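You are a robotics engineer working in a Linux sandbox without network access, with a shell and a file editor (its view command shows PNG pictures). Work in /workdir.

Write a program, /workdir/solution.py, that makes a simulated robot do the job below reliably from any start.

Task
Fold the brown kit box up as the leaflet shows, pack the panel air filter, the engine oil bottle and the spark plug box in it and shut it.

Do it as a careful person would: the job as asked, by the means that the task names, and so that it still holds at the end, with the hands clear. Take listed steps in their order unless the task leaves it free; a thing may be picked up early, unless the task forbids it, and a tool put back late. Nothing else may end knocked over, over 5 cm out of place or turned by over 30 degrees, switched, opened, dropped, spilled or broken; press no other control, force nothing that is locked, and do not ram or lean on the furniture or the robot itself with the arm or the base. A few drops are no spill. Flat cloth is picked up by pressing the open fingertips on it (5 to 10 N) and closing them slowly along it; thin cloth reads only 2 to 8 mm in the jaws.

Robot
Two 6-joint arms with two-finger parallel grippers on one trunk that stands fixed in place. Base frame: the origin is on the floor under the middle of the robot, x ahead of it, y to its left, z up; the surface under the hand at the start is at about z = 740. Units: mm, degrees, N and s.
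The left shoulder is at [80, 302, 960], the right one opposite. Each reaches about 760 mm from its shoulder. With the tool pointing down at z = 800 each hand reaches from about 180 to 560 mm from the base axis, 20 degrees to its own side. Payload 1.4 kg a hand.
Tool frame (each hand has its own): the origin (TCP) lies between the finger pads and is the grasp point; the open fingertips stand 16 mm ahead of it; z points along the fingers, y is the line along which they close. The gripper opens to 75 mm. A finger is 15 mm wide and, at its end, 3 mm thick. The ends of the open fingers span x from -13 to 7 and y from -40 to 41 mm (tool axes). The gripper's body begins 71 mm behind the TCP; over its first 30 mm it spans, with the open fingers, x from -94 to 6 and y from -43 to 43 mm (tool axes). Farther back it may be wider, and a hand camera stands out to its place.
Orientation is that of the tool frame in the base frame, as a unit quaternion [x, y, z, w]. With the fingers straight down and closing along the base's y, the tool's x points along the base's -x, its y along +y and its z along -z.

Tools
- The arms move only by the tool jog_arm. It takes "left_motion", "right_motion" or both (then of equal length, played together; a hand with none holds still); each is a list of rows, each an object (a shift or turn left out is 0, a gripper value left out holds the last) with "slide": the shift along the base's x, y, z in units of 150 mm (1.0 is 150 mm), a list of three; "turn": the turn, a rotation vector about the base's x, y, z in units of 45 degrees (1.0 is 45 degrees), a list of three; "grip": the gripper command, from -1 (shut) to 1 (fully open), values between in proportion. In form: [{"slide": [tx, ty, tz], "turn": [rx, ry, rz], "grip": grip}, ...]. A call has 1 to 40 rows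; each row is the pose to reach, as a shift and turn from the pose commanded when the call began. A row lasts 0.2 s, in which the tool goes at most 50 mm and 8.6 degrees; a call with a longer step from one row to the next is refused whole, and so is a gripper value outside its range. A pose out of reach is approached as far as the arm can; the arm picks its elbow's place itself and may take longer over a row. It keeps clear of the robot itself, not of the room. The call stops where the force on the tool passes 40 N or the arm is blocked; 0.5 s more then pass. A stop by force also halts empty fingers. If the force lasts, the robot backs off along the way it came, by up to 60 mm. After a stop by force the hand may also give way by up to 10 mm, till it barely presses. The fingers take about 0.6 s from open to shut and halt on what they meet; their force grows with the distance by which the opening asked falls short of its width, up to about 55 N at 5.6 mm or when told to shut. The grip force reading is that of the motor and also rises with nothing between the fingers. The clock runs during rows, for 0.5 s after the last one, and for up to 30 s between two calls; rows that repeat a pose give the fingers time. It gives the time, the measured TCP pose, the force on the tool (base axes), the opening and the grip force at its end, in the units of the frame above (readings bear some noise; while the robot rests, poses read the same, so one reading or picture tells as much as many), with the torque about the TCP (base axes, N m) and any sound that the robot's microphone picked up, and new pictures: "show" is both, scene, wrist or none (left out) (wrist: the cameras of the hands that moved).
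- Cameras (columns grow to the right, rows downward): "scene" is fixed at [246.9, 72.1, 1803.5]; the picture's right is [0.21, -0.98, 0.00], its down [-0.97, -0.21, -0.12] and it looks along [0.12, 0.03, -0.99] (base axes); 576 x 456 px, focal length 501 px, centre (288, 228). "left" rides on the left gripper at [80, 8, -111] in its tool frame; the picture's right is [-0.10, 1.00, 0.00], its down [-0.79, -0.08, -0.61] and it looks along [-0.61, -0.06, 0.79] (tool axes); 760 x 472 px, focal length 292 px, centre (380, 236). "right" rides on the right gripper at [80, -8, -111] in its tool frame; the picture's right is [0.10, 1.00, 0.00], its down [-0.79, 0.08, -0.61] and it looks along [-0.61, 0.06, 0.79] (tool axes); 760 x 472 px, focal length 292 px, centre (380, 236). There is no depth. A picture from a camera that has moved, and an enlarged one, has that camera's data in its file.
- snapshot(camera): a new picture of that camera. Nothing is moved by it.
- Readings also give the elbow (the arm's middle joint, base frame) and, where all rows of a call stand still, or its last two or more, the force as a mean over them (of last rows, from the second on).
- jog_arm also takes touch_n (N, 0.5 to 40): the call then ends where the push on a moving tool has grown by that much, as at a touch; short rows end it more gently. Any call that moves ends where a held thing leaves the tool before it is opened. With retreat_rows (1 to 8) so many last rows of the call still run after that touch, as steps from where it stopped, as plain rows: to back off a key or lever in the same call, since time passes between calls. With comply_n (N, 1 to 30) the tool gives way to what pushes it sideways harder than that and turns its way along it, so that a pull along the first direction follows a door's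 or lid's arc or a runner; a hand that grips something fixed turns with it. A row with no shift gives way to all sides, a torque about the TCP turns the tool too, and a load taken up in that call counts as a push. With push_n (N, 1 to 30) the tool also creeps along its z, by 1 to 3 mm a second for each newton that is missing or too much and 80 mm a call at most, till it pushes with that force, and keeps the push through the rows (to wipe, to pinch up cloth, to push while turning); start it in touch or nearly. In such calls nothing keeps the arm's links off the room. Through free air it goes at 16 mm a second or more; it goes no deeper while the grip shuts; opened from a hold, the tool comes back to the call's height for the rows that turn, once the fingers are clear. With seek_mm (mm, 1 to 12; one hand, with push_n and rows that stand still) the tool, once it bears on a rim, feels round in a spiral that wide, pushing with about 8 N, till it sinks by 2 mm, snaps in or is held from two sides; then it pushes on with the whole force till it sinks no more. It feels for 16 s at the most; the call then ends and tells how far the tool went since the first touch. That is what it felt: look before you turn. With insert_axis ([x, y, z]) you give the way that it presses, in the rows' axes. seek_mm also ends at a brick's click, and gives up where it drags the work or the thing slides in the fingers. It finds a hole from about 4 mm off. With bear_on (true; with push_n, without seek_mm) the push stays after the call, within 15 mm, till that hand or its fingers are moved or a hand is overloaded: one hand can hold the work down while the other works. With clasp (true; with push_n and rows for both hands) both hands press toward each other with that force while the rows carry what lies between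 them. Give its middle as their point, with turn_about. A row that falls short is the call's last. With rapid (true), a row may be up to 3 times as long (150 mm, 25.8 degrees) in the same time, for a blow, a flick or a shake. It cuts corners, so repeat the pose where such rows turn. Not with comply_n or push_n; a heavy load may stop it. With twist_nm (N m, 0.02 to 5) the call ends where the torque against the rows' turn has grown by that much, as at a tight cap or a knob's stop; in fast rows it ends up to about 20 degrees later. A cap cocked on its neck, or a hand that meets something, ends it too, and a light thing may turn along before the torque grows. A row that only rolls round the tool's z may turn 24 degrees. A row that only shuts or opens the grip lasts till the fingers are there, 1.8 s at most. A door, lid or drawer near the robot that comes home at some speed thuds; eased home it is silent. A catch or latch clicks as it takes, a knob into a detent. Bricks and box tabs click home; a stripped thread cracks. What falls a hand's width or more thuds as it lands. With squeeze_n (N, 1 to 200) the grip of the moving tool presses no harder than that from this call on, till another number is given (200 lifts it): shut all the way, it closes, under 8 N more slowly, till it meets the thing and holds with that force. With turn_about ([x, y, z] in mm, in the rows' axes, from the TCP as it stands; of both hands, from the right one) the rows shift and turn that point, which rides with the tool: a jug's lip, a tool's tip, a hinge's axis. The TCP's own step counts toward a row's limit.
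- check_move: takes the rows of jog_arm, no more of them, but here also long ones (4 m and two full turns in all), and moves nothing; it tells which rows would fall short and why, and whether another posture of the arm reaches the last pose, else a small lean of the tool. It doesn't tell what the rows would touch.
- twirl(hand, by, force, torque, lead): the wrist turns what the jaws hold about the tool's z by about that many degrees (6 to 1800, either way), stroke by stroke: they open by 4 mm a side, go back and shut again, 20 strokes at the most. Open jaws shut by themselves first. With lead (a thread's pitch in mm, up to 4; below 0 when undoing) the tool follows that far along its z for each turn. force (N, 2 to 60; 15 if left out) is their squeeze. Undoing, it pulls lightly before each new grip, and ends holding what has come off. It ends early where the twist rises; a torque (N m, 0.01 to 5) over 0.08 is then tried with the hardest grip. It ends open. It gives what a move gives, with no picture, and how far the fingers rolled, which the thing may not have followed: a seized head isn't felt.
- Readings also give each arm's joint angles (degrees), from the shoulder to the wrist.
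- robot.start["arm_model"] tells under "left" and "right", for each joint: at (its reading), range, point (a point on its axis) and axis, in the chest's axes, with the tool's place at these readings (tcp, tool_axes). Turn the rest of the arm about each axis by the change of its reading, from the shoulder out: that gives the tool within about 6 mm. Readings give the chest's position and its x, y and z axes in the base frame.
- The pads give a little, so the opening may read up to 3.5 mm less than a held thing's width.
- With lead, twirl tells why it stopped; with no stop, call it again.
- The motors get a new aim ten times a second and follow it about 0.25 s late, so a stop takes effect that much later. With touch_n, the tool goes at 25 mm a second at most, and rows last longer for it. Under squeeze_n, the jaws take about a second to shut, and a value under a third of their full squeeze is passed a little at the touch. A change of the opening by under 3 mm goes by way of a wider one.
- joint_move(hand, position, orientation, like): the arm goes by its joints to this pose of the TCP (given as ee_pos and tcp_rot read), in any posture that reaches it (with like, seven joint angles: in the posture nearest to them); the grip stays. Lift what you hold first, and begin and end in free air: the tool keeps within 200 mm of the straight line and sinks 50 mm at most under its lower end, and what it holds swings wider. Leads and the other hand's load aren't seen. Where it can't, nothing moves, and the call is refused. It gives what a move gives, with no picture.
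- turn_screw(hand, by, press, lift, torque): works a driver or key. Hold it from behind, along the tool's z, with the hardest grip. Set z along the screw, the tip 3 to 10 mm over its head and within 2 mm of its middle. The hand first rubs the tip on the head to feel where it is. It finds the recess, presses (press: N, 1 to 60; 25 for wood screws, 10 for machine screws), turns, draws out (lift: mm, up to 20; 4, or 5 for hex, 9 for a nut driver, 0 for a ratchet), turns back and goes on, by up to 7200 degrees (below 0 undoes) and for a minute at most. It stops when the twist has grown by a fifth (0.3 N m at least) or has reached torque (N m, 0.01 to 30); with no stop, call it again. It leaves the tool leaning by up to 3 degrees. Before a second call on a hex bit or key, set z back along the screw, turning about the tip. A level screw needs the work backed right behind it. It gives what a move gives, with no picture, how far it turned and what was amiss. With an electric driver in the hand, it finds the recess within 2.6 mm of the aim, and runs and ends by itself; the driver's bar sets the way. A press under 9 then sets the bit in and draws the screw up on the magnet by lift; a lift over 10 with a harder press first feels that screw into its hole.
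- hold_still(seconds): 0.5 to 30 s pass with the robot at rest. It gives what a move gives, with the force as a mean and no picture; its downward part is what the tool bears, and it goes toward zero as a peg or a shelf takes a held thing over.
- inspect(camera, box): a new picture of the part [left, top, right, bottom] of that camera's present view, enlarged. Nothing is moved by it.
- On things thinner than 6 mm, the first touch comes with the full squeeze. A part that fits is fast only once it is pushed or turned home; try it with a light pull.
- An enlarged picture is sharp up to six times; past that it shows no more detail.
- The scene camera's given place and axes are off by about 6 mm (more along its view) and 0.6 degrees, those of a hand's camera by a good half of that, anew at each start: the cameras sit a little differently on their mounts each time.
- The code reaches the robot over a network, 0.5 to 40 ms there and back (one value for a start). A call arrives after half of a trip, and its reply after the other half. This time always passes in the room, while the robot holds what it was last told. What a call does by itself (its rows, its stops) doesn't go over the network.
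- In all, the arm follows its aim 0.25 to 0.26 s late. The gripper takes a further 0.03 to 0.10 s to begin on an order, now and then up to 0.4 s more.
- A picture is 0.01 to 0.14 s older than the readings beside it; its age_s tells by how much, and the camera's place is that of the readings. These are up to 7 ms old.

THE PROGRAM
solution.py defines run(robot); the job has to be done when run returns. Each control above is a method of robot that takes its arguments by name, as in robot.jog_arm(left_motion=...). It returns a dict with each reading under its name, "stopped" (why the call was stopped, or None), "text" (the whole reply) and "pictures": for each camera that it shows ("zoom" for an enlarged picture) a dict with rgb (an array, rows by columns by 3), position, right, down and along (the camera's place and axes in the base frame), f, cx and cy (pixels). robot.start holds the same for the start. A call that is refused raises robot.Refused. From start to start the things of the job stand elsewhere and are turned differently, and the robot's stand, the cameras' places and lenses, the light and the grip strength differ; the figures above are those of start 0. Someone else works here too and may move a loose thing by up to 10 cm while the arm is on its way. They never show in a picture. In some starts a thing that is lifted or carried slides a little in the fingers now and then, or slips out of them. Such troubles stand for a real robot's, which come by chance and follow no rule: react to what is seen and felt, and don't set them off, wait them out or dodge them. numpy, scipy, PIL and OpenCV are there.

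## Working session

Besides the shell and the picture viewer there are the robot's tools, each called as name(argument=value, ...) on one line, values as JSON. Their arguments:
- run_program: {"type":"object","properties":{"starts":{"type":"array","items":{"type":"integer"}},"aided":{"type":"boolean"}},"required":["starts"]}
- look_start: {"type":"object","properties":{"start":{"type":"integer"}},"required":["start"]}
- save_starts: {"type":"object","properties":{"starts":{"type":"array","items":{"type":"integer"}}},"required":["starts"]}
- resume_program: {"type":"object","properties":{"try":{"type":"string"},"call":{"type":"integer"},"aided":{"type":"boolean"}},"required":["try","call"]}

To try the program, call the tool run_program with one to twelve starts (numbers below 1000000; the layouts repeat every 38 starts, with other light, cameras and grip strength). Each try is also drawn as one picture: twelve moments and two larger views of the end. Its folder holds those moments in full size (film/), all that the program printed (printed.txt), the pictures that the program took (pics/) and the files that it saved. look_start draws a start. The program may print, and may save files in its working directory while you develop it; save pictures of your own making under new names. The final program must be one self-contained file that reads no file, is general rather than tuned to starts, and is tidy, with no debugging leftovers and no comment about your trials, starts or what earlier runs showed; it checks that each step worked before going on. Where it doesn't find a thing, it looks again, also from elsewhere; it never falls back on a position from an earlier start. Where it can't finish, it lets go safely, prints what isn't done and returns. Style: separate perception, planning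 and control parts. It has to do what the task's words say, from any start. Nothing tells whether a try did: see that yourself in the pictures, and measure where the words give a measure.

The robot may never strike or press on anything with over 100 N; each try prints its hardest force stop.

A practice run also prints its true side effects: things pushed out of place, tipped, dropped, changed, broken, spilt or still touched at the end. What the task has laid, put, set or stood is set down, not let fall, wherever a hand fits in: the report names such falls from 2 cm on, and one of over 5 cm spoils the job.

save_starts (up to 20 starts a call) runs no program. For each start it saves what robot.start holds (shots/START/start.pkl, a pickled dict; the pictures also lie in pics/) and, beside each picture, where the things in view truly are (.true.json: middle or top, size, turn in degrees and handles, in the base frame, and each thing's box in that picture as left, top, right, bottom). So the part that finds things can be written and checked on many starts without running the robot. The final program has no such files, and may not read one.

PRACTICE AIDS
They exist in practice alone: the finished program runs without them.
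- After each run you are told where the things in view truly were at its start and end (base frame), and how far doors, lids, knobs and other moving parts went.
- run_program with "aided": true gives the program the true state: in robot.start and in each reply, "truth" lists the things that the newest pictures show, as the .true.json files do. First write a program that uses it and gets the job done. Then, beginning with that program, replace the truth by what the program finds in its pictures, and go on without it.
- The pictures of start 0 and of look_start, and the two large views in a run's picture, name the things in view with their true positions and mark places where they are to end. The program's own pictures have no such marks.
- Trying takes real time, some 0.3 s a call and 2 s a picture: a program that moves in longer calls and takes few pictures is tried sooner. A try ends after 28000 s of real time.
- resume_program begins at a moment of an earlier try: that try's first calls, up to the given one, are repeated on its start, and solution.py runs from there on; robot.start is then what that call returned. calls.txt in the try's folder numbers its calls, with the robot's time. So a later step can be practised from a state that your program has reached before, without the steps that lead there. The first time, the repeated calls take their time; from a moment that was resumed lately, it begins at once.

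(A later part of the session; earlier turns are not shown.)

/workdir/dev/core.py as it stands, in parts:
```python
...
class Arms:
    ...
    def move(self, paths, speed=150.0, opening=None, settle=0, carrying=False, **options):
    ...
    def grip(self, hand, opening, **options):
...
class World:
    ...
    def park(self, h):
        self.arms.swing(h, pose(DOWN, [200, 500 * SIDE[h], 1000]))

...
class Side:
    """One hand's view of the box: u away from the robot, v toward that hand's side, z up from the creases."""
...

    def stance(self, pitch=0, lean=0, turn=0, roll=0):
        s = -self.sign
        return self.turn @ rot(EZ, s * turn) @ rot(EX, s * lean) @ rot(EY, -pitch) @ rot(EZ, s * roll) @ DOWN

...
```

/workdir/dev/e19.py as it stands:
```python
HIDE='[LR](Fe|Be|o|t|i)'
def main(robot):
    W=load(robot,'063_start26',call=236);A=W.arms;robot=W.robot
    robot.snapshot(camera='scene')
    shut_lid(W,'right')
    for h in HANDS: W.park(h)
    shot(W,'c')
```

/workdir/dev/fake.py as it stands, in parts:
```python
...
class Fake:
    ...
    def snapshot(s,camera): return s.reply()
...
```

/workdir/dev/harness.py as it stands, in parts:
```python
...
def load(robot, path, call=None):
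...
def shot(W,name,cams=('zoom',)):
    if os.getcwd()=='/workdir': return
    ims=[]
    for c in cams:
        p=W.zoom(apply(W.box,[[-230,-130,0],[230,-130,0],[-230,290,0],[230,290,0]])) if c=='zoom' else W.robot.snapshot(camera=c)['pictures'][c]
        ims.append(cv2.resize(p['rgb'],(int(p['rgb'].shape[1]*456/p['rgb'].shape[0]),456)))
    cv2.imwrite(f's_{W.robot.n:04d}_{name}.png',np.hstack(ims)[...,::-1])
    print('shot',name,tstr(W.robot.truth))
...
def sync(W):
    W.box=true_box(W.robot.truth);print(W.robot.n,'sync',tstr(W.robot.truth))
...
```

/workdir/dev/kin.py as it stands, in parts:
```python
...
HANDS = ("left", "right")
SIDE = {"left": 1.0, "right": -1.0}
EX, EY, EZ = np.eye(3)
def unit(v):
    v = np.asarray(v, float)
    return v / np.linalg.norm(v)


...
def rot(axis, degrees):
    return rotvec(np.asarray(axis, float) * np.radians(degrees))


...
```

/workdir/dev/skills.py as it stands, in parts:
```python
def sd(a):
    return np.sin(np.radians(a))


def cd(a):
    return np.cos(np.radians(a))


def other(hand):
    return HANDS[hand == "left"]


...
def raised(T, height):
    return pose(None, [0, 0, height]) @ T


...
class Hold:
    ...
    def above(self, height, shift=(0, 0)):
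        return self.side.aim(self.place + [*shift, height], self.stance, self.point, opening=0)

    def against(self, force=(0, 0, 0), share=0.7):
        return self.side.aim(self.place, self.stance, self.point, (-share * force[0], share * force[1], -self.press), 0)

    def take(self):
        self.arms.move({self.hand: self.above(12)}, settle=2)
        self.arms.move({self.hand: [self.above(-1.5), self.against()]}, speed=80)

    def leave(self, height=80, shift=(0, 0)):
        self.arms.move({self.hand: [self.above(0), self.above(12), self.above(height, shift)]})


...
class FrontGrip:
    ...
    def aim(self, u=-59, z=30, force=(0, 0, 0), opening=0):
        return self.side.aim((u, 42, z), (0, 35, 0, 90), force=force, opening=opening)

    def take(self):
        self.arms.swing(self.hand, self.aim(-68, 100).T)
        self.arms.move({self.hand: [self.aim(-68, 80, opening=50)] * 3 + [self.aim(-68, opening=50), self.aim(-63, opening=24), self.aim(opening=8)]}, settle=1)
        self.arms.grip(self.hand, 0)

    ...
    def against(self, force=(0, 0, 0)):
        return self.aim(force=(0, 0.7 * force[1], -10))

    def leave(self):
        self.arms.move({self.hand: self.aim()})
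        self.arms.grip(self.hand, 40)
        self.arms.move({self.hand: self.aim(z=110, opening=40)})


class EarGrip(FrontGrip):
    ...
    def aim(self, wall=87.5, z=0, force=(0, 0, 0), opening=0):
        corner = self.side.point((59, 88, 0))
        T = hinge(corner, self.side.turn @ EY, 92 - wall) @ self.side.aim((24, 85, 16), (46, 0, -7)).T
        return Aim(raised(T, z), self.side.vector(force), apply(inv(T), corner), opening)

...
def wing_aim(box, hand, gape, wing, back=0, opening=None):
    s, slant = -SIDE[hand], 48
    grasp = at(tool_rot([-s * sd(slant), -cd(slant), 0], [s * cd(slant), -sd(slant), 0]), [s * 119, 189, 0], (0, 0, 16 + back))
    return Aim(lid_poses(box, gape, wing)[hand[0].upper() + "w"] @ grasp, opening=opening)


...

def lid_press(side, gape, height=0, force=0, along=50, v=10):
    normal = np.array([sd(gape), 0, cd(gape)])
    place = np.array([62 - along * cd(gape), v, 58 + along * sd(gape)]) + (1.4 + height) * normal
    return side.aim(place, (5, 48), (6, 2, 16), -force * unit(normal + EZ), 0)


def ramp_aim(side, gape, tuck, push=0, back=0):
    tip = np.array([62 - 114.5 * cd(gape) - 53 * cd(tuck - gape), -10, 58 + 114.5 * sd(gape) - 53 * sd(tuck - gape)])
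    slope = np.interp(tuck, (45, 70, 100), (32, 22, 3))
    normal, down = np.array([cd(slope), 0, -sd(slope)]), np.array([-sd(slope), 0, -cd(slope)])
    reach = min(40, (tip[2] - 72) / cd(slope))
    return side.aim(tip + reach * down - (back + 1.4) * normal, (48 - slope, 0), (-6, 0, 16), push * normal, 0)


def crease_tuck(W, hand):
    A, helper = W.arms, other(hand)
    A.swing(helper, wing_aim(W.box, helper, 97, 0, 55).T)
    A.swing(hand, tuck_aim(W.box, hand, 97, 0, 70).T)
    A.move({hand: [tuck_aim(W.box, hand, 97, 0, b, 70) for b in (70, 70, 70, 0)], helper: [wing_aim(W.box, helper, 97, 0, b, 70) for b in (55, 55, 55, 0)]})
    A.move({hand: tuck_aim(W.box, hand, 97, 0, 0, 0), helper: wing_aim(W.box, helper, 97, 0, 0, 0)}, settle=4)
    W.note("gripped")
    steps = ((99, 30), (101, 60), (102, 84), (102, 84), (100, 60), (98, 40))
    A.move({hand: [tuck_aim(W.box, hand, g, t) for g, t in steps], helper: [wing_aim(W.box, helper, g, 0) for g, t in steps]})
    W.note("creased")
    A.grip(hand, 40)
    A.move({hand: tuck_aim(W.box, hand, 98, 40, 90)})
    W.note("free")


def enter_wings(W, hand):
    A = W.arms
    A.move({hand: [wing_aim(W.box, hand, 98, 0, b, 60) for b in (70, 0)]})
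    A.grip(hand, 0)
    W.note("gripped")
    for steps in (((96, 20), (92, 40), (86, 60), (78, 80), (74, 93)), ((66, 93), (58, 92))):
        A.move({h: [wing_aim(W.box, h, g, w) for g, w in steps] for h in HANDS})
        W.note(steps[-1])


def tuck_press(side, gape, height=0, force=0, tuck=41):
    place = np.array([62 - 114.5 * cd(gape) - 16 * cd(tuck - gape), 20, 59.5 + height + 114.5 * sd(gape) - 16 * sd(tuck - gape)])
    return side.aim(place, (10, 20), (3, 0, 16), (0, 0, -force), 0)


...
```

View /workdir/tmp/a.png

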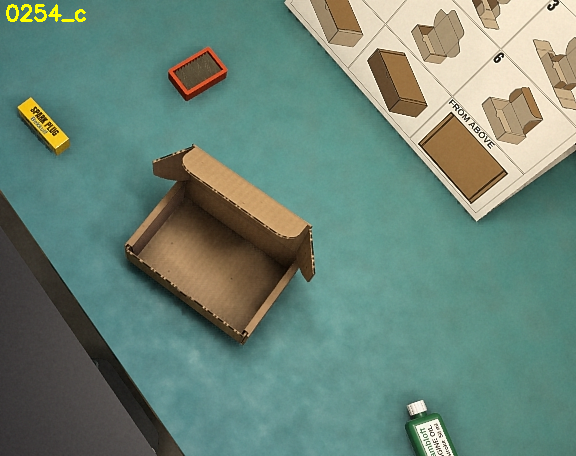

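```bash
cd /workdir && python3 - <<'E'
s=open('dev/skills.py').read()
s=s[:s.index('def tuck_press')]+'''def straddle_aim(side, gape, tuck=None, height=0, force=(0, 0, 0)):
    tuck = tuck or gape + np.degrees(np.arcsin(15 / 28 * sd(gape)))
    corner = np.array([62 - 114.5 * cd(gape), 10, 58 + height + 114.5 * sd(gape)])
    rear = corner + rot(EY, gape) @ [15, 0, 1.4]
    front = corner + rot(EY, gape - tuck) @ [-28, 0, 1.4]
    span = rear - front
    return side.aim((rear + front) / 2, (0, 25, 0, 90, np.degrees(np.arctan2(span[2], span[0]))), force=force, opening=np.linalg.norm(span))


def shut_lid(W, hand):
    A, helper = W.arms, other(hand)
    side, top = Side(W.box, hand), Side(W.box, helper)
    A.grip(hand, 24)
    A.move({hand: [wing_aim(W.box, hand, 58, 92, 28), side.aim((-35, 135, 110), (72, 0)), side.aim((-20, 130, 195), (15, 20, 0, 45)), straddle_aim(side, 58, height=50), straddle_aim(side, 58, height=12)]})
    W.note("on tuck")
    A.grip(helper, 24)
    A.move({helper: [wing_aim(W.box, helper, 58, 92, 28), top.aim((-35, 135, 110), (72, 0))]})
    W.note("free")
    for g in (56, 50, 44, 37, 30):
        A.move({hand: straddle_aim(side, g, force=(0, 0, -5))}, speed=80)
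        W.note(g)
    A.move({helper: [top.aim((50, 130, 115), (15, 45), opening=0)] + [lid_press(top, 30, z, f, 14) for z, f in ((25, 0), (0, 0), (0, 10))]})
    W.note("on lid")
    for steps in (((30, 60), (30, 80)), ((30, 100),), ((26, 104),), ((18, 100),)):
        A.move({hand: [straddle_aim(side, g, t, force=(7.5 * sd(t - g) - 1.5, 0, -5)) for g, t in steps], helper: [lid_press(top, g, 0, 10, 14) for g, t in steps]}, speed=60)
        W.note(steps[-1])
    A.move({hand: [straddle_aim(side, g, t, force=(0, 0, -5)) for g, t in ((16, 75), (14, 40), (6, 10))], helper: [lid_press(top, 15, z, 0, 14) for z in (0, 20, 60)]})
    W.note("in")
    A.move({hand: straddle_aim(side, -1, force=(0, 0, -14))}, speed=50)
    W.note("shut")
    A.move({hand: straddle_aim(side, 0, height=50)})
    W.note("off")
'''
open('dev/skills.py','w').write(s)
s=open('dev/core.py').read()
s=s.replace("def stance(self, pitch=0, lean=0, turn=0, roll=0):","def stance(self, pitch=0, lean=0, turn=0, roll=0, nod=0):").replace("return self.turn @ rot(EZ, s * turn) @ rot(EX, s * lean)","return self.turn @ rot(EZ, s * turn) @ rot(EY, -nod) @ rot(EX, s * lean)")
open('dev/core.py','w').write(s)
E
./mk dev/e19.py
```

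```text
dry ok 28 s
```

resume_program(try="063_start26", call=236, aided=true)

```text
start 26: the program ran to its end; ended at 405 s after 22 calls; force stops 0; side effects: none; picture: runs/065_start26/film.png
truly, at the start (base frame, mm): brown kit box middle [351.0, -29.0, 741.0], turned -103.0 degrees; panel air filter middle [518.0, 199.0, 750.0], turned 10.0 degrees; brown kit box inside top [355.0, -29.0, 743.0], turned -103.0 degrees; engine oil bottle middle [455.0, -308.0, 752.0], turned 67.0 degrees; spark plug box middle [294.0, 295.0, 752.0], turned -84.0 degrees; brown kit box right outer wall middle [324.0, -148.0, 741.0], turned to -0.0 degrees (shut 90.0, open 0.0); brown kit box right wall top middle [317.0, -180.0, 741.0], turned to 0.0 degrees (shut 90.0, open 0.0); brown kit box right front ear middle [241.0, -123.0, 741.0], turned to -0.0 degrees (shut 90.0, open 0.0); brown kit box right inner wall middle [310.0, -211.0, 741.0], turned to 0.0 degrees (shut 90.0, open 0.0); brown kit box right back ear middle [410.0, -161.0, 741.0], turned to 0.0 degrees (shut 90.0, open 0.0); brown kit box front wall middle [265.0, -10.0, 741.0], turned to 0.0 degrees (shut 90.0, open 0.0); brown kit box back wall middle [437.0, -48.0, 741.0], turned to -0.0 degrees (shut 90.0, open 0.0); brown kit box left front ear middle [292.0, 104.0, 741.0], turned to -0.0 degrees (shut 90.0, open 0.0); brown kit box right lid wing middle [500.0, -168.0, 741.0], turned to 0.0 degrees (shut 90.0, open 0.0); brown kit box lid middle [521.0, -67.0, 741.0], turned to -0.0 degrees (shut 90.0, open 0.0); brown kit box left outer wall middle [378.0, 91.0, 741.0], turned to -0.0 degrees (shut 90.0, open 0.0)
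truly, at the end (base frame, mm): brown kit box middle [419.0, 4.0, 741.0], turned -86.0 degrees; panel air filter middle [519.0, 238.0, 750.0], turned -2.0 degrees; brown kit box inside top [423.0, 5.0, 743.0], turned -86.0 degrees; engine oil bottle middle [447.0, -327.0, 752.0], turned 72.0 degrees; spark plug box middle [294.0, 295.0, 752.0], turned -84.0 degrees
truly, parts that move: brown kit box right outer wall turns from 90 (shut) to 0 (open) degrees: -0 at the start, -0 to 89.5 on the way, 89.5 at the end; brown kit box right wall top turns from 90 (shut) to 0 (open) degrees: 0 at the start, 0 to 81.4 on the way, 81.3 at the end; brown kit box right front ear turns from 90 (shut) to 0 (open) degrees: -0 at the start, -0 to -0 on the way, -0 at the end; brown kit box right inner wall turns from 90 (shut) to 0 (open) degrees: 0 at the start, 0 to 97.9 on the way, 97.9 at the end; brown kit box right back ear turns from 90 (shut) to 0 (open) degrees: 0 at the start, 0 to 89.5 on the way, 89.5 at the end; brown kit box front wall turns from 90 (shut) to 0 (open) degrees: 0 at the start, 0 to 85.4 on the way, 84.8 at the end; brown kit box back wall turns from 90 (shut) to 0 (open) degrees: -0 at the start, -0 to 87.5 on the way, 87.5 at the end; brown kit box left front ear turns from 90 (shut) to 0 (open) degrees: -0 at the start, -0 to -0 on the way, -0 at the end
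```

```bash
cd /workdir && ./lg
```

```text
runs/065_start26
239 on tuck l e[-1 1 0] F[0 -1 -1] o2.1 r e[-1 -2 8] F[-1 0 -13] o35.1 box [416, 7, 741] -87 t0 F=85 B=86 lid=36 tuck=50 Lw=90 Rw=84
241 free l e[-1 1 0] F[-1 1 2] o23.9 r e[-2 -1 2] F[1 -2 -3] o35.1 box [419, 6, 741] -89 t0 F=85 B=86 lid=36 tuck=57 Lw=84 Rw=85
242 56 l e[-1 2 0] F[1 0 0] o23.9 r e[-4 1 0] F[-3 2 -4] o35.3 box [421, 5, 741] -89 t0 F=85 lid=44 tuck=64 Lw=86 Rw=87
243 50 l e[-1 2 0] F[1 0 0] o23.9 r e[-2 1 -3] F[-3 1 -4] o36.5 box [421, 5, 741] -89 t0 F=85 lid=50 tuck=59 Lw=88 Rw=88
244 44 l e[-1 2 0] F[1 0 0] o23.9 r e[-1 1 -3] F[-2 0 -1] o38.6 box [422, 5, 741] -89 t0 F=85 lid=55 tuck=53 Lw=88 Rw=88
245 37 l e[-1 2 0] F[0 0 0] o23.9 r e[2 1 -3] F[-3 1 -2] o39.9 box [422, 5, 742] -89 t1 F=85 lid=60 tuck=49 Lw=88 Rw=88
246 30 l e[-1 2 0] F[1 1 0] o23.9 r e[4 1 -2] F[-3 2 -2] o40.9 box [422, 5, 743] -89 t1 F=85 lid=66 tuck=44 Lw=88 Rw=88
247 on lid l e[5 1 -3] F[-4 -1 -10] o0.0 r e[0 3 -4] F[0 0 0] o40.7 box [417, 5, 741] -87 t0 F=85 B=87 lid=66 tuck=43 Lw=88 Rw=88
248 (30, 80) l e[2 1 -5] F[-1 0 -8] o0.0 r e[-3 6 -5] F[1 2 -1] o35.7 box [417, 5, 741] -87 t0 F=85 B=87 lid=71 tuck=58 Lw=88 Rw=88
249 (30, 100) l e[2 2 -6] F[-1 0 -8] o0.0 r e[-1 8 -6] F[2 0 -2] o31.7 box [419, 5, 741] -86 t0 F=85 B=87 lid=80 tuck=44 Lw=88 Rw=88
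250 (26, 104) l e[0 2 -7] F[1 -1 -10] o0.0 r e[2 9 -4] F[0 0 -2] o30.7 box [419, 5, 741] -86 t0 F=85 B=87 lid=85 tuck=39 Lw=89 Rw=89
251 (18, 100) l e[3 2 -5] F[-3 0 -8] o0.0 r e[5 9 2] F[2 -1 -6] o30.4 box [419, 5, 741] -86 t0 F=85 B=87 lid=90 tuck=24 Lw=89 Rw=89
252 in l e[0 1 0] F[-3 0 3] o0.0 r e[-4 6 -3] F[4 -2 -5] o43.3 box [419, 4, 741] -86 t0 F=85 B=88 lid=89 tuck=31 Lw=89 Rw=89
253 shut l e[0 1 1] F[0 1 2] o0.0 r e[-2 5 3] F[5 -4 -26] o43.0 box [419, 4, 741] -86 t0 F=85 B=88 lid=92 tuck=2 Lw=89 Rw=89
254 off l e[0 1 1] F[-1 1 0] o0.0 r e[0 0 0] F[1 -1 1] o43.3 box [419, 4, 741] -86 t0 F=85 B=88 lid=73 tuck=18 Lw=88 Rw=88
shot c box [419, 4, 741] -86 t0 
last call 257
real 73
```

```bash
cd /workdir && python3 - <<'E'
s=open('dev/skills.py').read()
s=s[:s.index('def shut_lid')]+'''def shut_lid(W, hand):
    A, helper = W.arms, other(hand)
    side, top = Side(W.box, hand), Side(W.box, helper)
    A.grip(hand, 24)
    A.move({hand: [wing_aim(W.box, hand, 58, 92, 28), side.aim((-35, 135, 110), (72, 0)), side.aim((-20, 130, 195), (15, 20, 0, 45)), straddle_aim(side, 58, height=50), straddle_aim(side, 58, height=19)]})
    W.note("on tuck")
    A.grip(helper, 24)
    A.move({helper: [wing_aim(W.box, helper, 58, 92, 28), top.aim((-35, 135, 110), (72, 0))]})
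    W.note("free")
    for g in ((56,), (50, 42, 35)):
        A.move({hand: [straddle_aim(side, g, force=(-1, 0, -3)) for g in g]}, speed=80)
        W.note(g)
    W.robot.snapshot(camera="scene")
    sync(W)
    side, top = Side(W.box, hand), Side(W.box, helper)
    A.move({helper: [top.aim((30, 130, 125), (15, 45), opening=0), lid_press(top, 34, 25), lid_press(top, 34), lid_press(top, 34, 0, 2)]})
    W.note("on lid")
    A.move({hand: [raised(A.aim(hand), 25), side.aim((-95, 20, 150), (5, 10, 0, 45), opening=0), side.aim((-115, 0, 140), (12, 0)), ramp_aim(side, 34, 42, 0, 8), ramp_aim(side, 34, 45)]})
    W.note("ramp")
    for steps in (((34, 50, 5), (34, 60, 6)), ((34, 75, 6), (33, 90, 5)), ((31, 100, 4.5),), ((27, 106, 4.5),), ((16, 106, 3),)):
        A.move({hand: [ramp_aim(side, max(g, 27), t, f) for g, t, f in steps], helper: [lid_press(top, g, 0, 3 if g > 29 else 7) for g, t, f in steps]}, speed=60)
        W.note(steps[-1])
    A.move({hand: [side.aim((-85, 0, 80), (35, 0)), side.aim((-70, 60, 150), (20, 10))]})
    W.note("in")
    A.move({helper: [lid_press(top, g, 0, 12, a) for g, a in ((10, 50), (5, 50), (-1, 50))]}, speed=50)
    W.note("shut")
    A.move({helper: lid_press(top, 0, 40)})
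    W.note("off")
'''
s=s.replace("span[2], span[0]))), force=force, opening=np.linalg.norm(span))","span[2], span[0]))), (6, 0, 16), force, np.linalg.norm(span))")
open('dev/skills.py','w').write(s)
E
./mk dev/e19.py
```

```text
dry ok 30 s
```

resume_program(try="063_start26", call=236, aided=true)

```text
start 26: the program ran to its end; ended at 403 s after 22 calls; force stops 0; side effects: none; picture: runs/066_start26/film.png
truly, at the start (base frame, mm): brown kit box middle [351.0, -29.0, 741.0], turned -103.0 degrees; panel air filter middle [518.0, 199.0, 750.0], turned 10.0 degrees; brown kit box inside top [355.0, -29.0, 743.0], turned -103.0 degrees; engine oil bottle middle [455.0, -308.0, 752.0], turned 67.0 degrees; spark plug box middle [294.0, 295.0, 752.0], turned -84.0 degrees; brown kit box right outer wall middle [324.0, -148.0, 741.0], turned to -0.0 degrees (shut 90.0, open 0.0); brown kit box right wall top middle [317.0, -180.0, 741.0], turned to 0.0 degrees (shut 90.0, open 0.0); brown kit box right front ear middle [241.0, -123.0, 741.0], turned to -0.0 degrees (shut 90.0, open 0.0); brown kit box right inner wall middle [310.0, -211.0, 741.0], turned to 0.0 degrees (shut 90.0, open 0.0); brown kit box right back ear middle [410.0, -161.0, 741.0], turned to 0.0 degrees (shut 90.0, open 0.0); brown kit box front wall middle [265.0, -10.0, 741.0], turned to 0.0 degrees (shut 90.0, open 0.0); brown kit box back wall middle [437.0, -48.0, 741.0], turned to -0.0 degrees (shut 90.0, open 0.0); brown kit box left front ear middle [292.0, 104.0, 741.0], turned to -0.0 degrees (shut 90.0, open 0.0); brown kit box right lid wing middle [500.0, -168.0, 741.0], turned to 0.0 degrees (shut 90.0, open 0.0); brown kit box lid middle [521.0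, -67.0, 741.0], turned to -0.0 degrees (shut 90.0, open 0.0); brown kit box left outer wall middle [378.0, 91.0, 741.0], turned to -0.0 degrees (shut 90.0, open 0.0)
truly, at the end (base frame, mm): brown kit box middle [362.0, -9.0, 741.0], turned -82.0 degrees; panel air filter middle [519.0, 238.0, 750.0], turned -2.0 degrees; brown kit box inside top [365.0, -8.0, 743.0], turned -82.0 degrees; engine oil bottle middle [447.0, -327.0, 752.0], turned 72.0 degrees; spark plug box middle [294.0, 295.0, 752.0], turned -84.0 degrees
truly, parts that move: brown kit box right outer wall turns from 90 (shut) to 0 (open) degrees: -0 at the start, -0 to 89.5 on the way, 89.5 at the end; brown kit box right wall top turns from 90 (shut) to 0 (open) degrees: 0 at the start, 0 to 81.4 on the way, 81.3 at the end; brown kit box right front ear turns from 90 (shut) to 0 (open) degrees: -0 at the start, -0 to -0 on the way, -0 at the end; brown kit box right inner wall turns from 90 (shut) to 0 (open) degrees: 0 at the start, 0 to 97.9 on the way, 97.9 at the end; brown kit box right back ear turns from 90 (shut) to 0 (open) degrees: 0 at the start, 0 to 89.5 on the way, 89.5 at the end; brown kit box front wall turns from 90 (shut) to 0 (open) degrees: 0 at the start, 0 to 85.4 on the way, 85.4 at the end; brown kit box back wall turns from 90 (shut) to 0 (open) degrees: -0 at the start, -0 to 87.6 on the way, 87.6 at the end; brown kit box left front ear turns from 90 (shut) to 0 (open) degrees: -0 at the start, -0 to -0 on the way, -0 at the end
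```

```bash
cd /workdir && ./lg
```

```text
runs/066_start26
239 on tuck l e[0 1 0] F[0 -1 -2] o2.1 r e[-1 -1 1] F[0 1 -2] o35.1 box [416, 7, 742] -87 t0 F=85 B=86 lid=36 tuck=44 Lw=90 Rw=84
241 free l e[0 1 0] F[-1 2 3] o23.9 r e[-1 -1 1] F[-1 0 -2] o35.1 box [416, 7, 741] -87 t0 F=85 B=86 lid=35 tuck=45 Lw=82 Rw=84
242 (56,) l e[0 1 0] F[-1 0 2] o23.9 r e[2 -2 6] F[-2 -1 -9] o35.5 box [416, 7, 741] -87 t0 F=85 B=86 lid=36 tuck=73 Lw=82 Rw=85
243 (50, 42, 35) l e[0 1 0] F[-1 1 3] o23.9 r e[31 -6 14] F[-5 -1 -13] o40.3 box [413, 9, 741] -88 t0 F=85 B=86 lid=38 tuck=103 Lw=83 Rw=85
244 sync box [413, 9, 741] -88 t0 F=85 B=86 lid=38 tuck=103 Lw=83 Rw=85
245 on lid l e[2 0 0] F[-3 0 -2] o0.0 r e[-1 0 1] F[0 -1 -3] o39.5 box [408, 6, 742] -89 t0 F=85 B=87 lid=55 tuck=65 Lw=88 Rw=88
246 ramp l e[-2 1 -4] F[2 -1 0] o0.0 r e[-2 -1 1] F[2 0 -1] o0.0 box [372, 5, 741] -101 t0 F=85 B=87 lid=65 tuck=75 Lw=88 Rw=88
247 (34, 60, 6) l e[-2 3 -5] F[-1 0 -2] o0.0 r e[13 1 2] F[1 2 -1] o0.0 box [405, 3, 741] -101 t0 F=85 B=87 lid=62 tuck=74 Lw=88 Rw=88
248 (33, 90, 5) l e[6 0 -1] F[-3 0 -4] o0.0 r e[3 4 1] F[0 2 0] o0.0 box [411, 3, 742] -101 t1 F=85 B=87 lid=60 tuck=88 Lw=88 Rw=88
249 (31, 100, 4.5) l e[9 -1 1] F[-4 0 -4] o0.0 r e[0 5 0] F[2 1 1] o0.0 box [413, 3, 742] -102 t0 F=85 B=87 lid=59 tuck=93 Lw=88 Rw=88
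250 (27, 106, 4.5) l e[11 -1 3] F[-3 0 -9] o0.0 r e[-4 8 -5] F[6 -5 1] o0.0 box [413, 3, 741] -102 t0 F=85 B=87 lid=59 tuck=98 Lw=88 Rw=88
251 (16, 106, 3) l e[18 -4 8] F[-3 -1 -12] o0.0 r e[-3 5 -5] F[3 2 1] o0.0 box [413, 3, 741] -102 t0 F=85 B=87 lid=60 tuck=97 Lw=88 Rw=88
252 in l e[0 8 -13] F[0 0 -2] o0.0 r e[0 0 0] F[-1 1 1] o0.0 box [370, -8, 741] -85 t0 F=85 B=88 lid=48 tuck=48 Lw=87 Rw=88
253 shut l e[-1 19 -28] F[1 0 -2] o0.0 r e[0 0 1] F[1 0 0] o0.0 box [362, -9, 741] -82 t0 F=85 B=88 lid=48 tuck=48 Lw=87 Rw=88
254 off l e[2 1 0] F[-4 1 2] o0.0 r e[0 -1 1] F[1 -1 0] o0.0 box [362, -9, 741] -82 t0 B=88 lid=48 tuck=48 Lw=87 Rw=88
shot c box [362, -9, 741] -82 t0 
last call 257
real 70
```

```bash
cd /workdir && python3 - <<'E'
s=open('dev/skills.py').read()
s=s[:s.index('def straddle_aim')]+'''def straddle_aim(side, gape, tuck, reach=44, height=0, force=(0, 0, 0)):
    corner = np.array([62 - 114.5 * cd(gape), -20, 58 + height + 114.5 * sd(gape)])
    rear = corner + rot(EY, gape) @ [15, 0, 1.4]
    front = corner + rot(EY, gape - tuck) @ [-reach, 0, 1.4]
    span = rear - front
    return side.aim((rear + front) / 2, (0, 30, 0, 90, np.degrees(np.arctan2(span[2], span[0]))), (6, 0, 16), force, np.linalg.norm(span))


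def shut_lid(W, hand):
    A, helper = W.arms, other(hand)
    side, top = Side(W.box, hand), Side(W.box, helper)
    A.grip(hand, 24)
    A.move({hand: [wing_aim(W.box, hand, 49, 92, 28), side.aim((-40, 135, 100), (72, 0)), side.aim((-30, 130, 185), (15, 20, 0, 45)), straddle_aim(side, 49, 55, height=40), straddle_aim(side, 49, 55, height=10)]})
    W.note("on tuck")
    A.grip(helper, 24)
    hold = Hold(W, helper, 5, 90, (10, 30), (6, 2, 16), 24)
    hold.place[2] = 59.5
    A.move({helper: [wing_aim(W.box, helper, 49, 92, 28), top.aim((-40, 135, 100), (72, 0)), hold.above(30, (0, 30))]})
    W.note("free")
    hold.take()
    W.note("held")
    for steps in (((49, 55, 44, 2),), ((47, 70, 44, 3),), ((44, 85, 44, 4),), ((38, 100, 44, 4.5),), ((31, 104, 42, 4.5),), ((26, 105, 35, 5),), ((18, 100, 26, 5),)):
        A.move({hand: [straddle_aim(side, g, t, r, force=(f * sd(t - g), 0, -f * cd(t - g) - 1)) for g, t, r, f in steps], helper: [hold.against() for s in steps]}, speed=60)
        W.note(steps[-1])
    A.move({hand: [straddle_aim(side, g, t, 26, force=(0, 0, -5)) for g, t in ((16, 75), (14, 40), (6, 10))]})
    W.note("in")
    hold.leave(50, (0, 30))
    A.move({hand: straddle_aim(side, -1, 0, 26, force=(0, 0, -14))}, speed=50)
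    W.note("shut")
    A.move({hand: straddle_aim(side, 0, 0, 26, height=50)})
    W.note("off")
'''
s=s.replace("s, slant = -SIDE[hand], 48","s, slant = -SIDE[hand], 40").replace("[s * 119, 189, 0]","[s * 121, 189, 0]").replace("((66, 93), (58, 92))","((66, 93), (58, 92), (49, 92))")
open('dev/skills.py','w').write(s)
E
cat > dev/e19.py <<'E'
HIDE='[LR](Fe|Be|o|t|i)'
def main(robot):
    W=load(robot,'062_start26',call=224);A=W.arms;robot=W.robot
    robot.snapshot(camera='scene');sync(W)
    crease_tuck(W,'left')
    enter_wings(W,'left')
    robot.snapshot(camera='scene');sync(W)
    shut_lid(W,'right')
    for h in HANDS: W.park(h)
    shot(W,'c')
E
./mk dev/e19.py
```

```text
! 226 right margin 6 plate 322 [  7.9  47.5  52.6  82.   48.7 -80.1]
! 228 right margin 6 plate 321 [  7.8  47.7  52.5  82.3  48.4 -80.5]
! 233 left margin 5 plate 319 [  4.3  44.7  55.1  82.9  47.4 -77.5]
! 241 left margin 8 plate 19 [ 57.3  32.8 155.3 -79.5 147.9  22.3]
dry ok 51 s
```

resume_program(try="062_start26", call=224, aided=true)

```text
start 26: the program ran to its end; ended at 405 s after 34 calls; force stops 0; side effects: none; picture: runs/067_start26/film.png
truly, at the start (base frame, mm): brown kit box middle [351.0, -29.0, 741.0], turned -103.0 degrees; panel air filter middle [518.0, 199.0, 750.0], turned 10.0 degrees; brown kit box inside top [355.0, -29.0, 743.0], turned -103.0 degrees; engine oil bottle middle [455.0, -308.0, 752.0], turned 67.0 degrees; spark plug box middle [294.0, 295.0, 752.0], turned -84.0 degrees; brown kit box right outer wall middle [324.0, -148.0, 741.0], turned to -0.0 degrees (shut 90.0, open 0.0); brown kit box right wall top middle [317.0, -180.0, 741.0], turned to 0.0 degrees (shut 90.0, open 0.0); brown kit box right front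 ear middle [241.0, -123.0, 741.0], turned to -0.0 degrees (shut 90.0, open 0.0); brown kit box right inner wall middle [310.0, -211.0, 741.0], turned to 0.0 degrees (shut 90.0, open 0.0); brown kit box right back ear middle [410.0, -161.0, 741.0], turned to 0.0 degrees (shut 90.0, open 0.0); brown kit box front wall middle [265.0, -10.0, 741.0], turned to 0.0 degrees (shut 90.0, open 0.0); brown kit box back wall middle [437.0, -48.0, 741.0], turned to -0.0 degrees (shut 90.0, open 0.0); brown kit box left front ear middle [292.0, 104.0, 741.0], turned to -0.0 degrees (shut 90.0, open 0.0); brown kit box right lid wing middle [500.0, -168.0, 741.0], turned to 0.0 degrees (shut 90.0, open 0.0); brown kit box lid middle [521.0, -67.0, 741.0], turned to -0.0 degrees (shut 90.0, open 0.0); brown kit box left outer wall middle [378.0, 91.0, 741.0], turned to -0.0 degrees (shut 90.0, open 0.0)
truly, at the end (base frame, mm): brown kit box middle [457.0, 13.0, 741.0], turned -81.0 degrees; panel air filter middle [519.0, 238.0, 750.0], turned -2.0 degrees; brown kit box inside top [461.0, 13.0, 743.0], turned -81.0 degrees; engine oil bottle middle [447.0, -327.0, 752.0], turned 72.0 degrees; spark plug box middle [294.0, 295.0, 752.0], turned -84.0 degrees
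truly, parts that move: brown kit box right outer wall turns from 90 (shut) to 0 (open) degrees: -0 at the start, -0 to 89.5 on the way, 89.5 at the end; brown kit box right wall top turns from 90 (shut) to 0 (open) degrees: 0 at the start, 0 to 81.4 on the way, 81.4 at the end; brown kit box right front ear turns from 90 (shut) to 0 (open) degrees: -0 at the start, -0 to 89.5 on the way, 89.5 at the end; brown kit box right inner wall turns from 90 (shut) to 0 (open) degrees: 0 at the start, 0 to 97.8 on the way, 97.8 at the end; brown kit box right back ear turns from 90 (shut) to 0 (open) degrees: 0 at the start, 0 to 89.5 on the way, 89.5 at the end; brown kit box front wall turns from 90 (shut) to 0 (open) degrees: 0 at the start, 0 to 85.8 on the way, 85.8 at the end; brown kit box back wall turns from 90 (shut) to 0 (open) degrees: -0 at the start, -0 to 86.4 on the way, 84 at the end; brown kit box left front ear turns from 90 (shut) to 0 (open) degrees: -0 at the start, -0 to 89.5 on the way, 89.5 at the end
```

```bash
cd /workdir && ./lg
```

```text
runs/067_start26
225 sync box [416, 5, 741] -89 t0 
229 gripped l e[0 -1 -2] F[0 0 0] o2.1 r e[0 -1 -1] F[2 0 0] o2.1 box [413, 4, 743] -89 t1 B=86 lid=-2
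230 creased l e[-1 1 -2] F[3 -1 1] o2.1 r e[1 -2 1] F[-5 0 -1] o2.1 box [412, 6, 744] -88 t1 B=86 lid=-3 tuck=40
232 free l e[0 0 -1] F[-3 1 -1] o40.1 r e[1 -1 0] F[-4 1 -1] o2.1 box [412, 4, 743] -88 t1 B=86 lid=-3 tuck=39
234 gripped l e[-1 0 -2] F[2 0 0] o2.1 r e[1 -1 0] F[-4 0 0] o2.1 box [412, 4, 744] -88 t1 lid=-3 Lw=-1
235 (74, 93) l e[0 2 0] F[1 -3 0] o2.1 r e[-1 -1 0] F[2 -3 -1] o2.1 box [412, 9, 742] -89 t0 lid=19 Lw=93 Rw=91
236 (49, 92) l e[-1 0 0] F[-1 1 -1] o2.1 r e[0 -2 2] F[-1 1 -5] o2.1 box [413, 7, 742] -89 t0 Lw=91 Rw=91
237 sync box [413, 7, 742] -89 t0 Lw=91 Rw=91
239 on tuck l e[-1 1 0] F[1 -1 -2] o2.1 r e[-2 0 0] F[0 0 -2] o55.2 box [415, 7, 742] -88 t0 F=85 B=86 lid=43 tuck=34 Lw=90 Rw=86
241 free l e[-1 1 0] F[5 0 -1] o0.0 r e[-1 -2 0] F[0 0 -2] o55.4 box [414, 5, 741] -87 t0 F=85 lid=42 tuck=35 Lw=86 Rw=86
243 held l e[0 3 -3] F[2 0 -22] o0.0 r e[-1 -2 0] F[0 -1 -2] o55.2 box [414, 5, 742] -87 t0 F=85 B=86 lid=42 tuck=35 Lw=86 Rw=86
244 (49, 55, 44, 2) l e[0 3 -3] F[1 0 -22] o0.0 r e[-8 -1 2] F[4 -2 -6] o56.5 box [414, 5, 741] -87 t0 F=85 B=86 lid=48 tuck=29 Lw=87 Rw=87
245 (47, 70, 44, 3) l e[1 3 -2] F[0 0 -22] o0.0 r e[-14 -1 1] F[2 0 -8] o52.9 box [414, 5, 741] -87 t0 F=85 B=86 lid=54 tuck=33 Lw=88 Rw=88
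246 (44, 85, 44, 4) l e[1 3 -2] F[0 0 -21] o0.0 r e[-18 -1 -5] F[8 -1 -8] o50.4 box [415, 5, 741] -87 t0 F=85 B=84 lid=62 tuck=40 Lw=88 Rw=88
247 (38, 100, 44, 4.5) l e[6 3 -3] F[0 1 -21] o0.0 r e[-10 0 -8] F[10 -2 -9] o49.8 box [424, 7, 741] -85 t0 F=85 B=84 lid=66 tuck=58 Lw=88 Rw=88
248 (31, 104, 42, 4.5) l e[7 4 -3] F[0 0 -22] o0.0 r e[-3 0 -2] F[7 -2 -7] o49.6 box [425, 7, 741] -85 t0 F=85 B=84 lid=68 tuck=68 Lw=88 Rw=88
249 (26, 105, 35, 5) l e[6 4 -3] F[1 0 -21] o0.0 r e[0 1 2] F[8 -2 -7] o49.6 box [425, 7, 741] -85 t0 F=85 B=84 lid=68 tuck=70 Lw=88 Rw=88
250 (18, 100, 26, 5) l e[15 8 -5] F[-2 0 -19] o0.0 r e[6 4 6] F[6 -2 -4] o31.3 box [445, 11, 741] -79 t0 F=85 B=84 lid=71 tuck=49 Lw=88 Rw=88
251 in l e[14 8 -5] F[-1 0 -20] o0.0 r e[-7 6 -5] F[4 -2 -1] o41.2 box [445, 11, 741] -79 t0 F=85 B=84 lid=85 tuck=47 Lw=88
253 shut l e[1 1 0] F[0 0 1] o0.0 r e[-12 16 -14] F[0 1 -2] o41.2 box [451, 10, 741] -79 t0 F=86 lid=87 tuck=49 Lw=89 Rw=89
254 off l e[1 1 1] F[0 0 2] o0.0 r e[-1 0 0] F[2 -1 2] o41.2 box [457, 13, 741] -81 t0 F=86 lid=69 tuck=39 Lw=88 Rw=88
shot c box [457, 13, 741] -81 t0 
last call 257
real 134
```

```bash
cd /workdir && python3 - <<'E'
s=open('dev/skills.py').read()
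s=s[:s.index('def straddle_aim')]+'''def tuck_press(side, gape, height=0, force=0):
    place = np.array([62, -20, 58 + height]) + rot(EY, gape) @ [-114.5, 0, 0] + rot(EY, gape - 36) @ [-14, 0, 1.4]
    return side.aim(place, (0, 25, 0, 75), (6, 0, 16), force * rot(EY, gape - 36) @ -EZ, 0)


def ramp_aim(side, gape, tuck, push=0, back=0):
    edge = np.array([62, -28, 58]) + rot(EY, gape) @ [-114.5, 0, 0] + rot(EY, gape - tuck) @ [-52.3, 0, 1.4]
    stance = (0, 15, 0, np.interp(tuck, (45, 85), (66, 90)), np.interp(tuck, (75, 105), (0, 12)))
    reach = np.clip(edge[2] - 66, 0, 30)
    section = np.array([(x, y * (10 + 0.35 * reach), 16 - reach) for x in (6, -6 - 1.15 * reach) for y in (-1, 1)]) - [0, 0, 16]
    bulge = (section @ side.stance(*stance).T @ side.turn)[:, 0].max()
    slope = np.interp(tuck, (45, 105), (38, 8))
    return side.aim((edge[0] - bulge - back, edge[1], max(edge[2] - 30, 66)), stance, force=(push * cd(slope), 0, -push * sd(slope)), opening=16)


def shut_lid(W, hand):
    A, helper = W.arms, other(hand)
    side, top = Side(W.box, hand), Side(W.box, helper)
    A.grip(hand, 24)
    A.move({hand: [wing_aim(W.box, hand, 49, 92, 26), side.aim((-40, 135, 100), (72, 0)), side.aim((-30, 130, 185), (15, 20, 0, 45), opening=0), tuck_press(side, 49, 35), tuck_press(side, 49, 2)]})
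    W.note("on tuck")
    A.grip(helper, 24)
    hold = Hold(W, helper, 5, 90, (10, 30), (6, 2, 16), 24)
    hold.place[2] = 59.5
    A.move({helper: [wing_aim(W.box, helper, 49, 92, 26), top.aim((-40, 135, 100), (72, 0)), hold.above(30, (0, 30))]})
    hold.take()
    W.note("held")
    A.move({hand: [tuck_press(side, g, 0, 3) for g in (45, 35, 25, 17)]}, speed=80)
    W.note("lowered")
    A.move({hand: [tuck_press(side, 28), tuck_press(side, 38, 15), raised(ramp_aim(side, 36, 34, 0, 12).T, 50), ramp_aim(side, 36, 34, 0, 8)]})
    W.note("ramp")
    for steps in (((36, 2), (50, 4), (60, 5)), ((75, 5), (90, 5)), ((106, 4.5),)):
        A.move({hand: [ramp_aim(side, 35, t, f) for t, f in steps], helper: [hold.against((f, 0, 0)) for t, f in steps]}, speed=60)
        W.note(steps[-1])
    A.move({hand: [side.aim((u, -28, z), (0, 15, 0, 90, p), force=(f, 0, 0), opening=16) for u, z, p, f in ((-61, 48, 12, 4), (-63, 48, 8, 2))]}, speed=60)
    A.grip(hand, 0, squeeze_n=12)
    W.note("pinched")
    hold.leave(40, (0, 20))
    A.move({hand: side.aim((-63, -28, 48), (0, 15, 0, 90, 8), force=(0, 0, -4)), helper: top.aim((15, 110, 140), (5, 45))})
    A.move({helper: lid_press(top, 36, 20)})
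    W.note("over lid")
    for steps in ((36, 28), (20, 12)):
        A.move({helper: [lid_press(top, g, 0, 5) for g in steps]}, speed=60)
        W.note(steps)
    A.grip(hand, 9, squeeze_n=200)
    A.move({hand: [side.aim((-68, -28, 72), (0, 15, 0, 90, 12)), side.aim((-80, 20, 130), (0, 25, 0, 90, 5)), side.aim((-80, 150, 160), (0, 25, 0, 90, 0))]})
    W.note("in")
    A.move({helper: [lid_press(top, g, 0, f, a) for g, f, a in ((8, 5, 80), (3, 6, 90), (-1, 14, 95))]}, speed=50)
    W.note("shut")
    A.move({helper: lid_press(top, 0, 40, 0, 95)})
    W.note("off")
'''
a=s.index('def ramp_aim');b=s.index('def crease_tuck');s=s[:a]+s[b:]
s=s.replace("along=50, v=10","along=70, v=30").replace("-force * unit(normal + EZ)","-force * normal")
open('dev/skills.py','w').write(s)
E
cat > dev/e19.py <<'E'
HIDE='[LR](Fe|Be|o|t|i)'
def main(robot):
    W=load(robot,'067_start26',call=237);A=W.arms;robot=W.robot
    shut_lid(W,'right')
    for h in HANDS: W.park(h)
    shot(W,'c')
E
./mk dev/e19.py
```

```text
! 240 left margin 6 plate 46 [ 52.   36.  152.1 -82.4 142.9  18.7]
! 241 left margin 7 plate 18 [ 57.   32.8 156.2 -80.7 147.6  22.1]
dry ok 39 s
```

resume_program(try="067_start26", call=237, aided=true)

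```text
start 26: the program ran to its end; ended at 414 s after 26 calls; force stops 0; side effects: none; picture: runs/068_start26/film.png
truly, at the start (base frame, mm): brown kit box middle [351.0, -29.0, 741.0], turned -103.0 degrees; panel air filter middle [518.0, 199.0, 750.0], turned 10.0 degrees; brown kit box inside top [355.0, -29.0, 743.0], turned -103.0 degrees; engine oil bottle middle [455.0, -308.0, 752.0], turned 67.0 degrees; spark plug box middle [294.0, 295.0, 752.0], turned -84.0 degrees; brown kit box right outer wall middle [324.0, -148.0, 741.0], turned to -0.0 degrees (shut 90.0, open 0.0); brown kit box right wall top middle [317.0, -180.0, 741.0], turned to 0.0 degrees (shut 90.0, open 0.0); brown kit box right front ear middle [241.0, -123.0, 741.0], turned to -0.0 degrees (shut 90.0, open 0.0); brown kit box right inner wall middle [310.0, -211.0, 741.0], turned to 0.0 degrees (shut 90.0, open 0.0); brown kit box right back ear middle [410.0, -161.0, 741.0], turned to 0.0 degrees (shut 90.0, open 0.0); brown kit box front wall middle [265.0, -10.0, 741.0], turned to 0.0 degrees (shut 90.0, open 0.0); brown kit box back wall middle [437.0, -48.0, 741.0], turned to -0.0 degrees (shut 90.0, open 0.0); brown kit box left front ear middle [292.0, 104.0, 741.0], turned to -0.0 degrees (shut 90.0, open 0.0); brown kit box right lid wing middle [500.0, -168.0, 741.0], turned to 0.0 degrees (shut 90.0, open 0.0); brown kit box lid middle [521.0, -67.0, 741.0], turned to -0.0 degrees (shut 90.0, open 0.0); brown kit box left outer wall middle [378.0, 91.0, 741.0], turned to -0.0 degrees (shut 90.0, open 0.0)
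truly, at the end (base frame, mm): brown kit box middle [469.0, -35.0, 741.0], turned -94.0 degrees; panel air filter middle [519.0, 238.0, 750.0], turned -2.0 degrees; brown kit box inside top [473.0, -35.0, 743.0], turned -94.0 degrees; engine oil bottle middle [447.0, -327.0, 752.0], turned 72.0 degrees; spark plug box middle [294.0, 295.0, 752.0], turned -84.0 degrees
truly, parts that move: brown kit box right outer wall turns from 90 (shut) to 0 (open) degrees: -0 at the start, -0 to 89.5 on the way, 89.5 at the end; brown kit box right wall top turns from 90 (shut) to 0 (open) degrees: 0 at the start, 0 to 81.4 on the way, 81.4 at the end; brown kit box right front ear turns from 90 (shut) to 0 (open) degrees: -0 at the start, -0 to 89.5 on the way, 89.5 at the end; brown kit box right inner wall turns from 90 (shut) to 0 (open) degrees: 0 at the start, 0 to 97.8 on the way, 97.8 at the end; brown kit box right back ear turns from 90 (shut) to 0 (open) degrees: 0 at the start, 0 to 89.5 on the way, 89.5 at the end; brown kit box front wall turns from 90 (shut) to 0 (open) degrees: 0 at the start, 0 to 85.4 on the way, 85.4 at the end; brown kit box back wall turns from 90 (shut) to 0 (open) degrees: -0 at the start, -0 to 86.4 on the way, 86.4 at the end; brown kit box left front ear turns from 90 (shut) to 0 (open) degrees: -0 at the start, -0 to 89.5 on the way, 89.5 at the end
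```

```bash
cd /workdir && ./lg
```

```text
runs/068_start26
239 on tuck l e[0 1 0] F[0 -1 -2] o2.1 r e[0 -1 2] F[-2 1 -3] o0.0 box [415, 7, 742] -88 t0 F=85 B=86 lid=44 tuck=34 Lw=91 Rw=86
243 held l e[1 4 -3] F[-1 1 -21] o0.0 r e[0 -1 0] F[0 1 -2] o0.0 box [415, 6, 742] -88 t0 F=85 B=86 lid=43 tuck=38 Lw=86 Rw=86
244 lowered l e[-10 36 -28] F[0 -1 -2] o0.0 r e[0 0 0] F[1 0 -4] o0.0 box [415, 6, 741] -88 t0 F=85 lid=74 tuck=46 Lw=88 Rw=88
245 ramp l e[-10 37 -29] F[1 0 -2] o0.0 r e[2 0 0] F[0 1 -1] o16.0 box [416, 6, 741] -88 t0 F=85 B=86 lid=51 tuck=39 Lw=88
246 (60, 5) l e[-27 39 -31] F[0 0 1] o0.0 r e[17 -1 0] F[1 -1 -2] o16.0 box [424, 7, 741] -91 t0 F=85 lid=51 tuck=42 Lw=88 Rw=88
247 (90, 5) l e[-27 39 -32] F[1 0 0] o0.0 r e[21 -3 4] F[-5 4 0] o16.0 box [448, 8, 741] -94 t0 F=85 lid=50 tuck=38 Lw=88 Rw=88
248 (106, 4.5) l e[-27 40 -33] F[-2 0 1] o0.0 r e[17 -2 5] F[-3 2 1] o16.0 box [452, 7, 741] -95 t0 F=85 lid=50 tuck=37 Lw=88 Rw=88
250 pinched l e[-28 40 -33] F[-2 1 1] o0.0 r e[8 -1 2] F[1 -1 -1] o0.0 box [454, 7, 741] -95 t0 F=85 lid=50 tuck=40 Lw=88 Rw=88
253 over lid l e[-1 -1 1] F[4 -2 0] o0.0 r e[-3 4 -4] F[0 1 -1] o0.0 box [469, -35, 741] -94 t0 F=85 B=86 lid=51 tuck=38 Lw=88
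254 (36, 28) l e[-8 5 -10] F[-2 -1 -2] o0.0 r e[-3 4 -4] F[1 0 0] o0.0 box [469, -35, 741] -94 t0 F=85 B=86 lid=51 tuck=38 Lw=88
255 (20, 12) l e[-4 6 -11] F[0 0 -1] o0.0 r e[-3 4 -4] F[0 0 0] o0.0 box [469, -35, 741] -94 t0 F=85 B=86 lid=51 tuck=38 Lw=88
257 in l e[-4 7 -11] F[1 -1 -1] o0.0 r e[0 1 0] F[-1 -1 2] o10.1 box [469, -35, 741] -94 t0 F=85 B=86 lid=51 tuck=38 Lw=88 Rw=88
258 shut l e[0 22 -30] F[1 0 -2] o0.0 r e[0 1 0] F[0 0 2] o10.1 box [469, -35, 741] -94 t0 F=85 lid=51 tuck=38 Lw=88 Rw=88
259 off l e[0 2 -1] F[0 0 2] o0.0 r e[1 1 0] F[-1 0 0] o10.1 box [469, -35, 741] -94 t0 F=85 lid=51 tuck=38 Lw=88 Rw=88
shot c box [469, -35, 741] -94 t0 
last call 262
real 81
```

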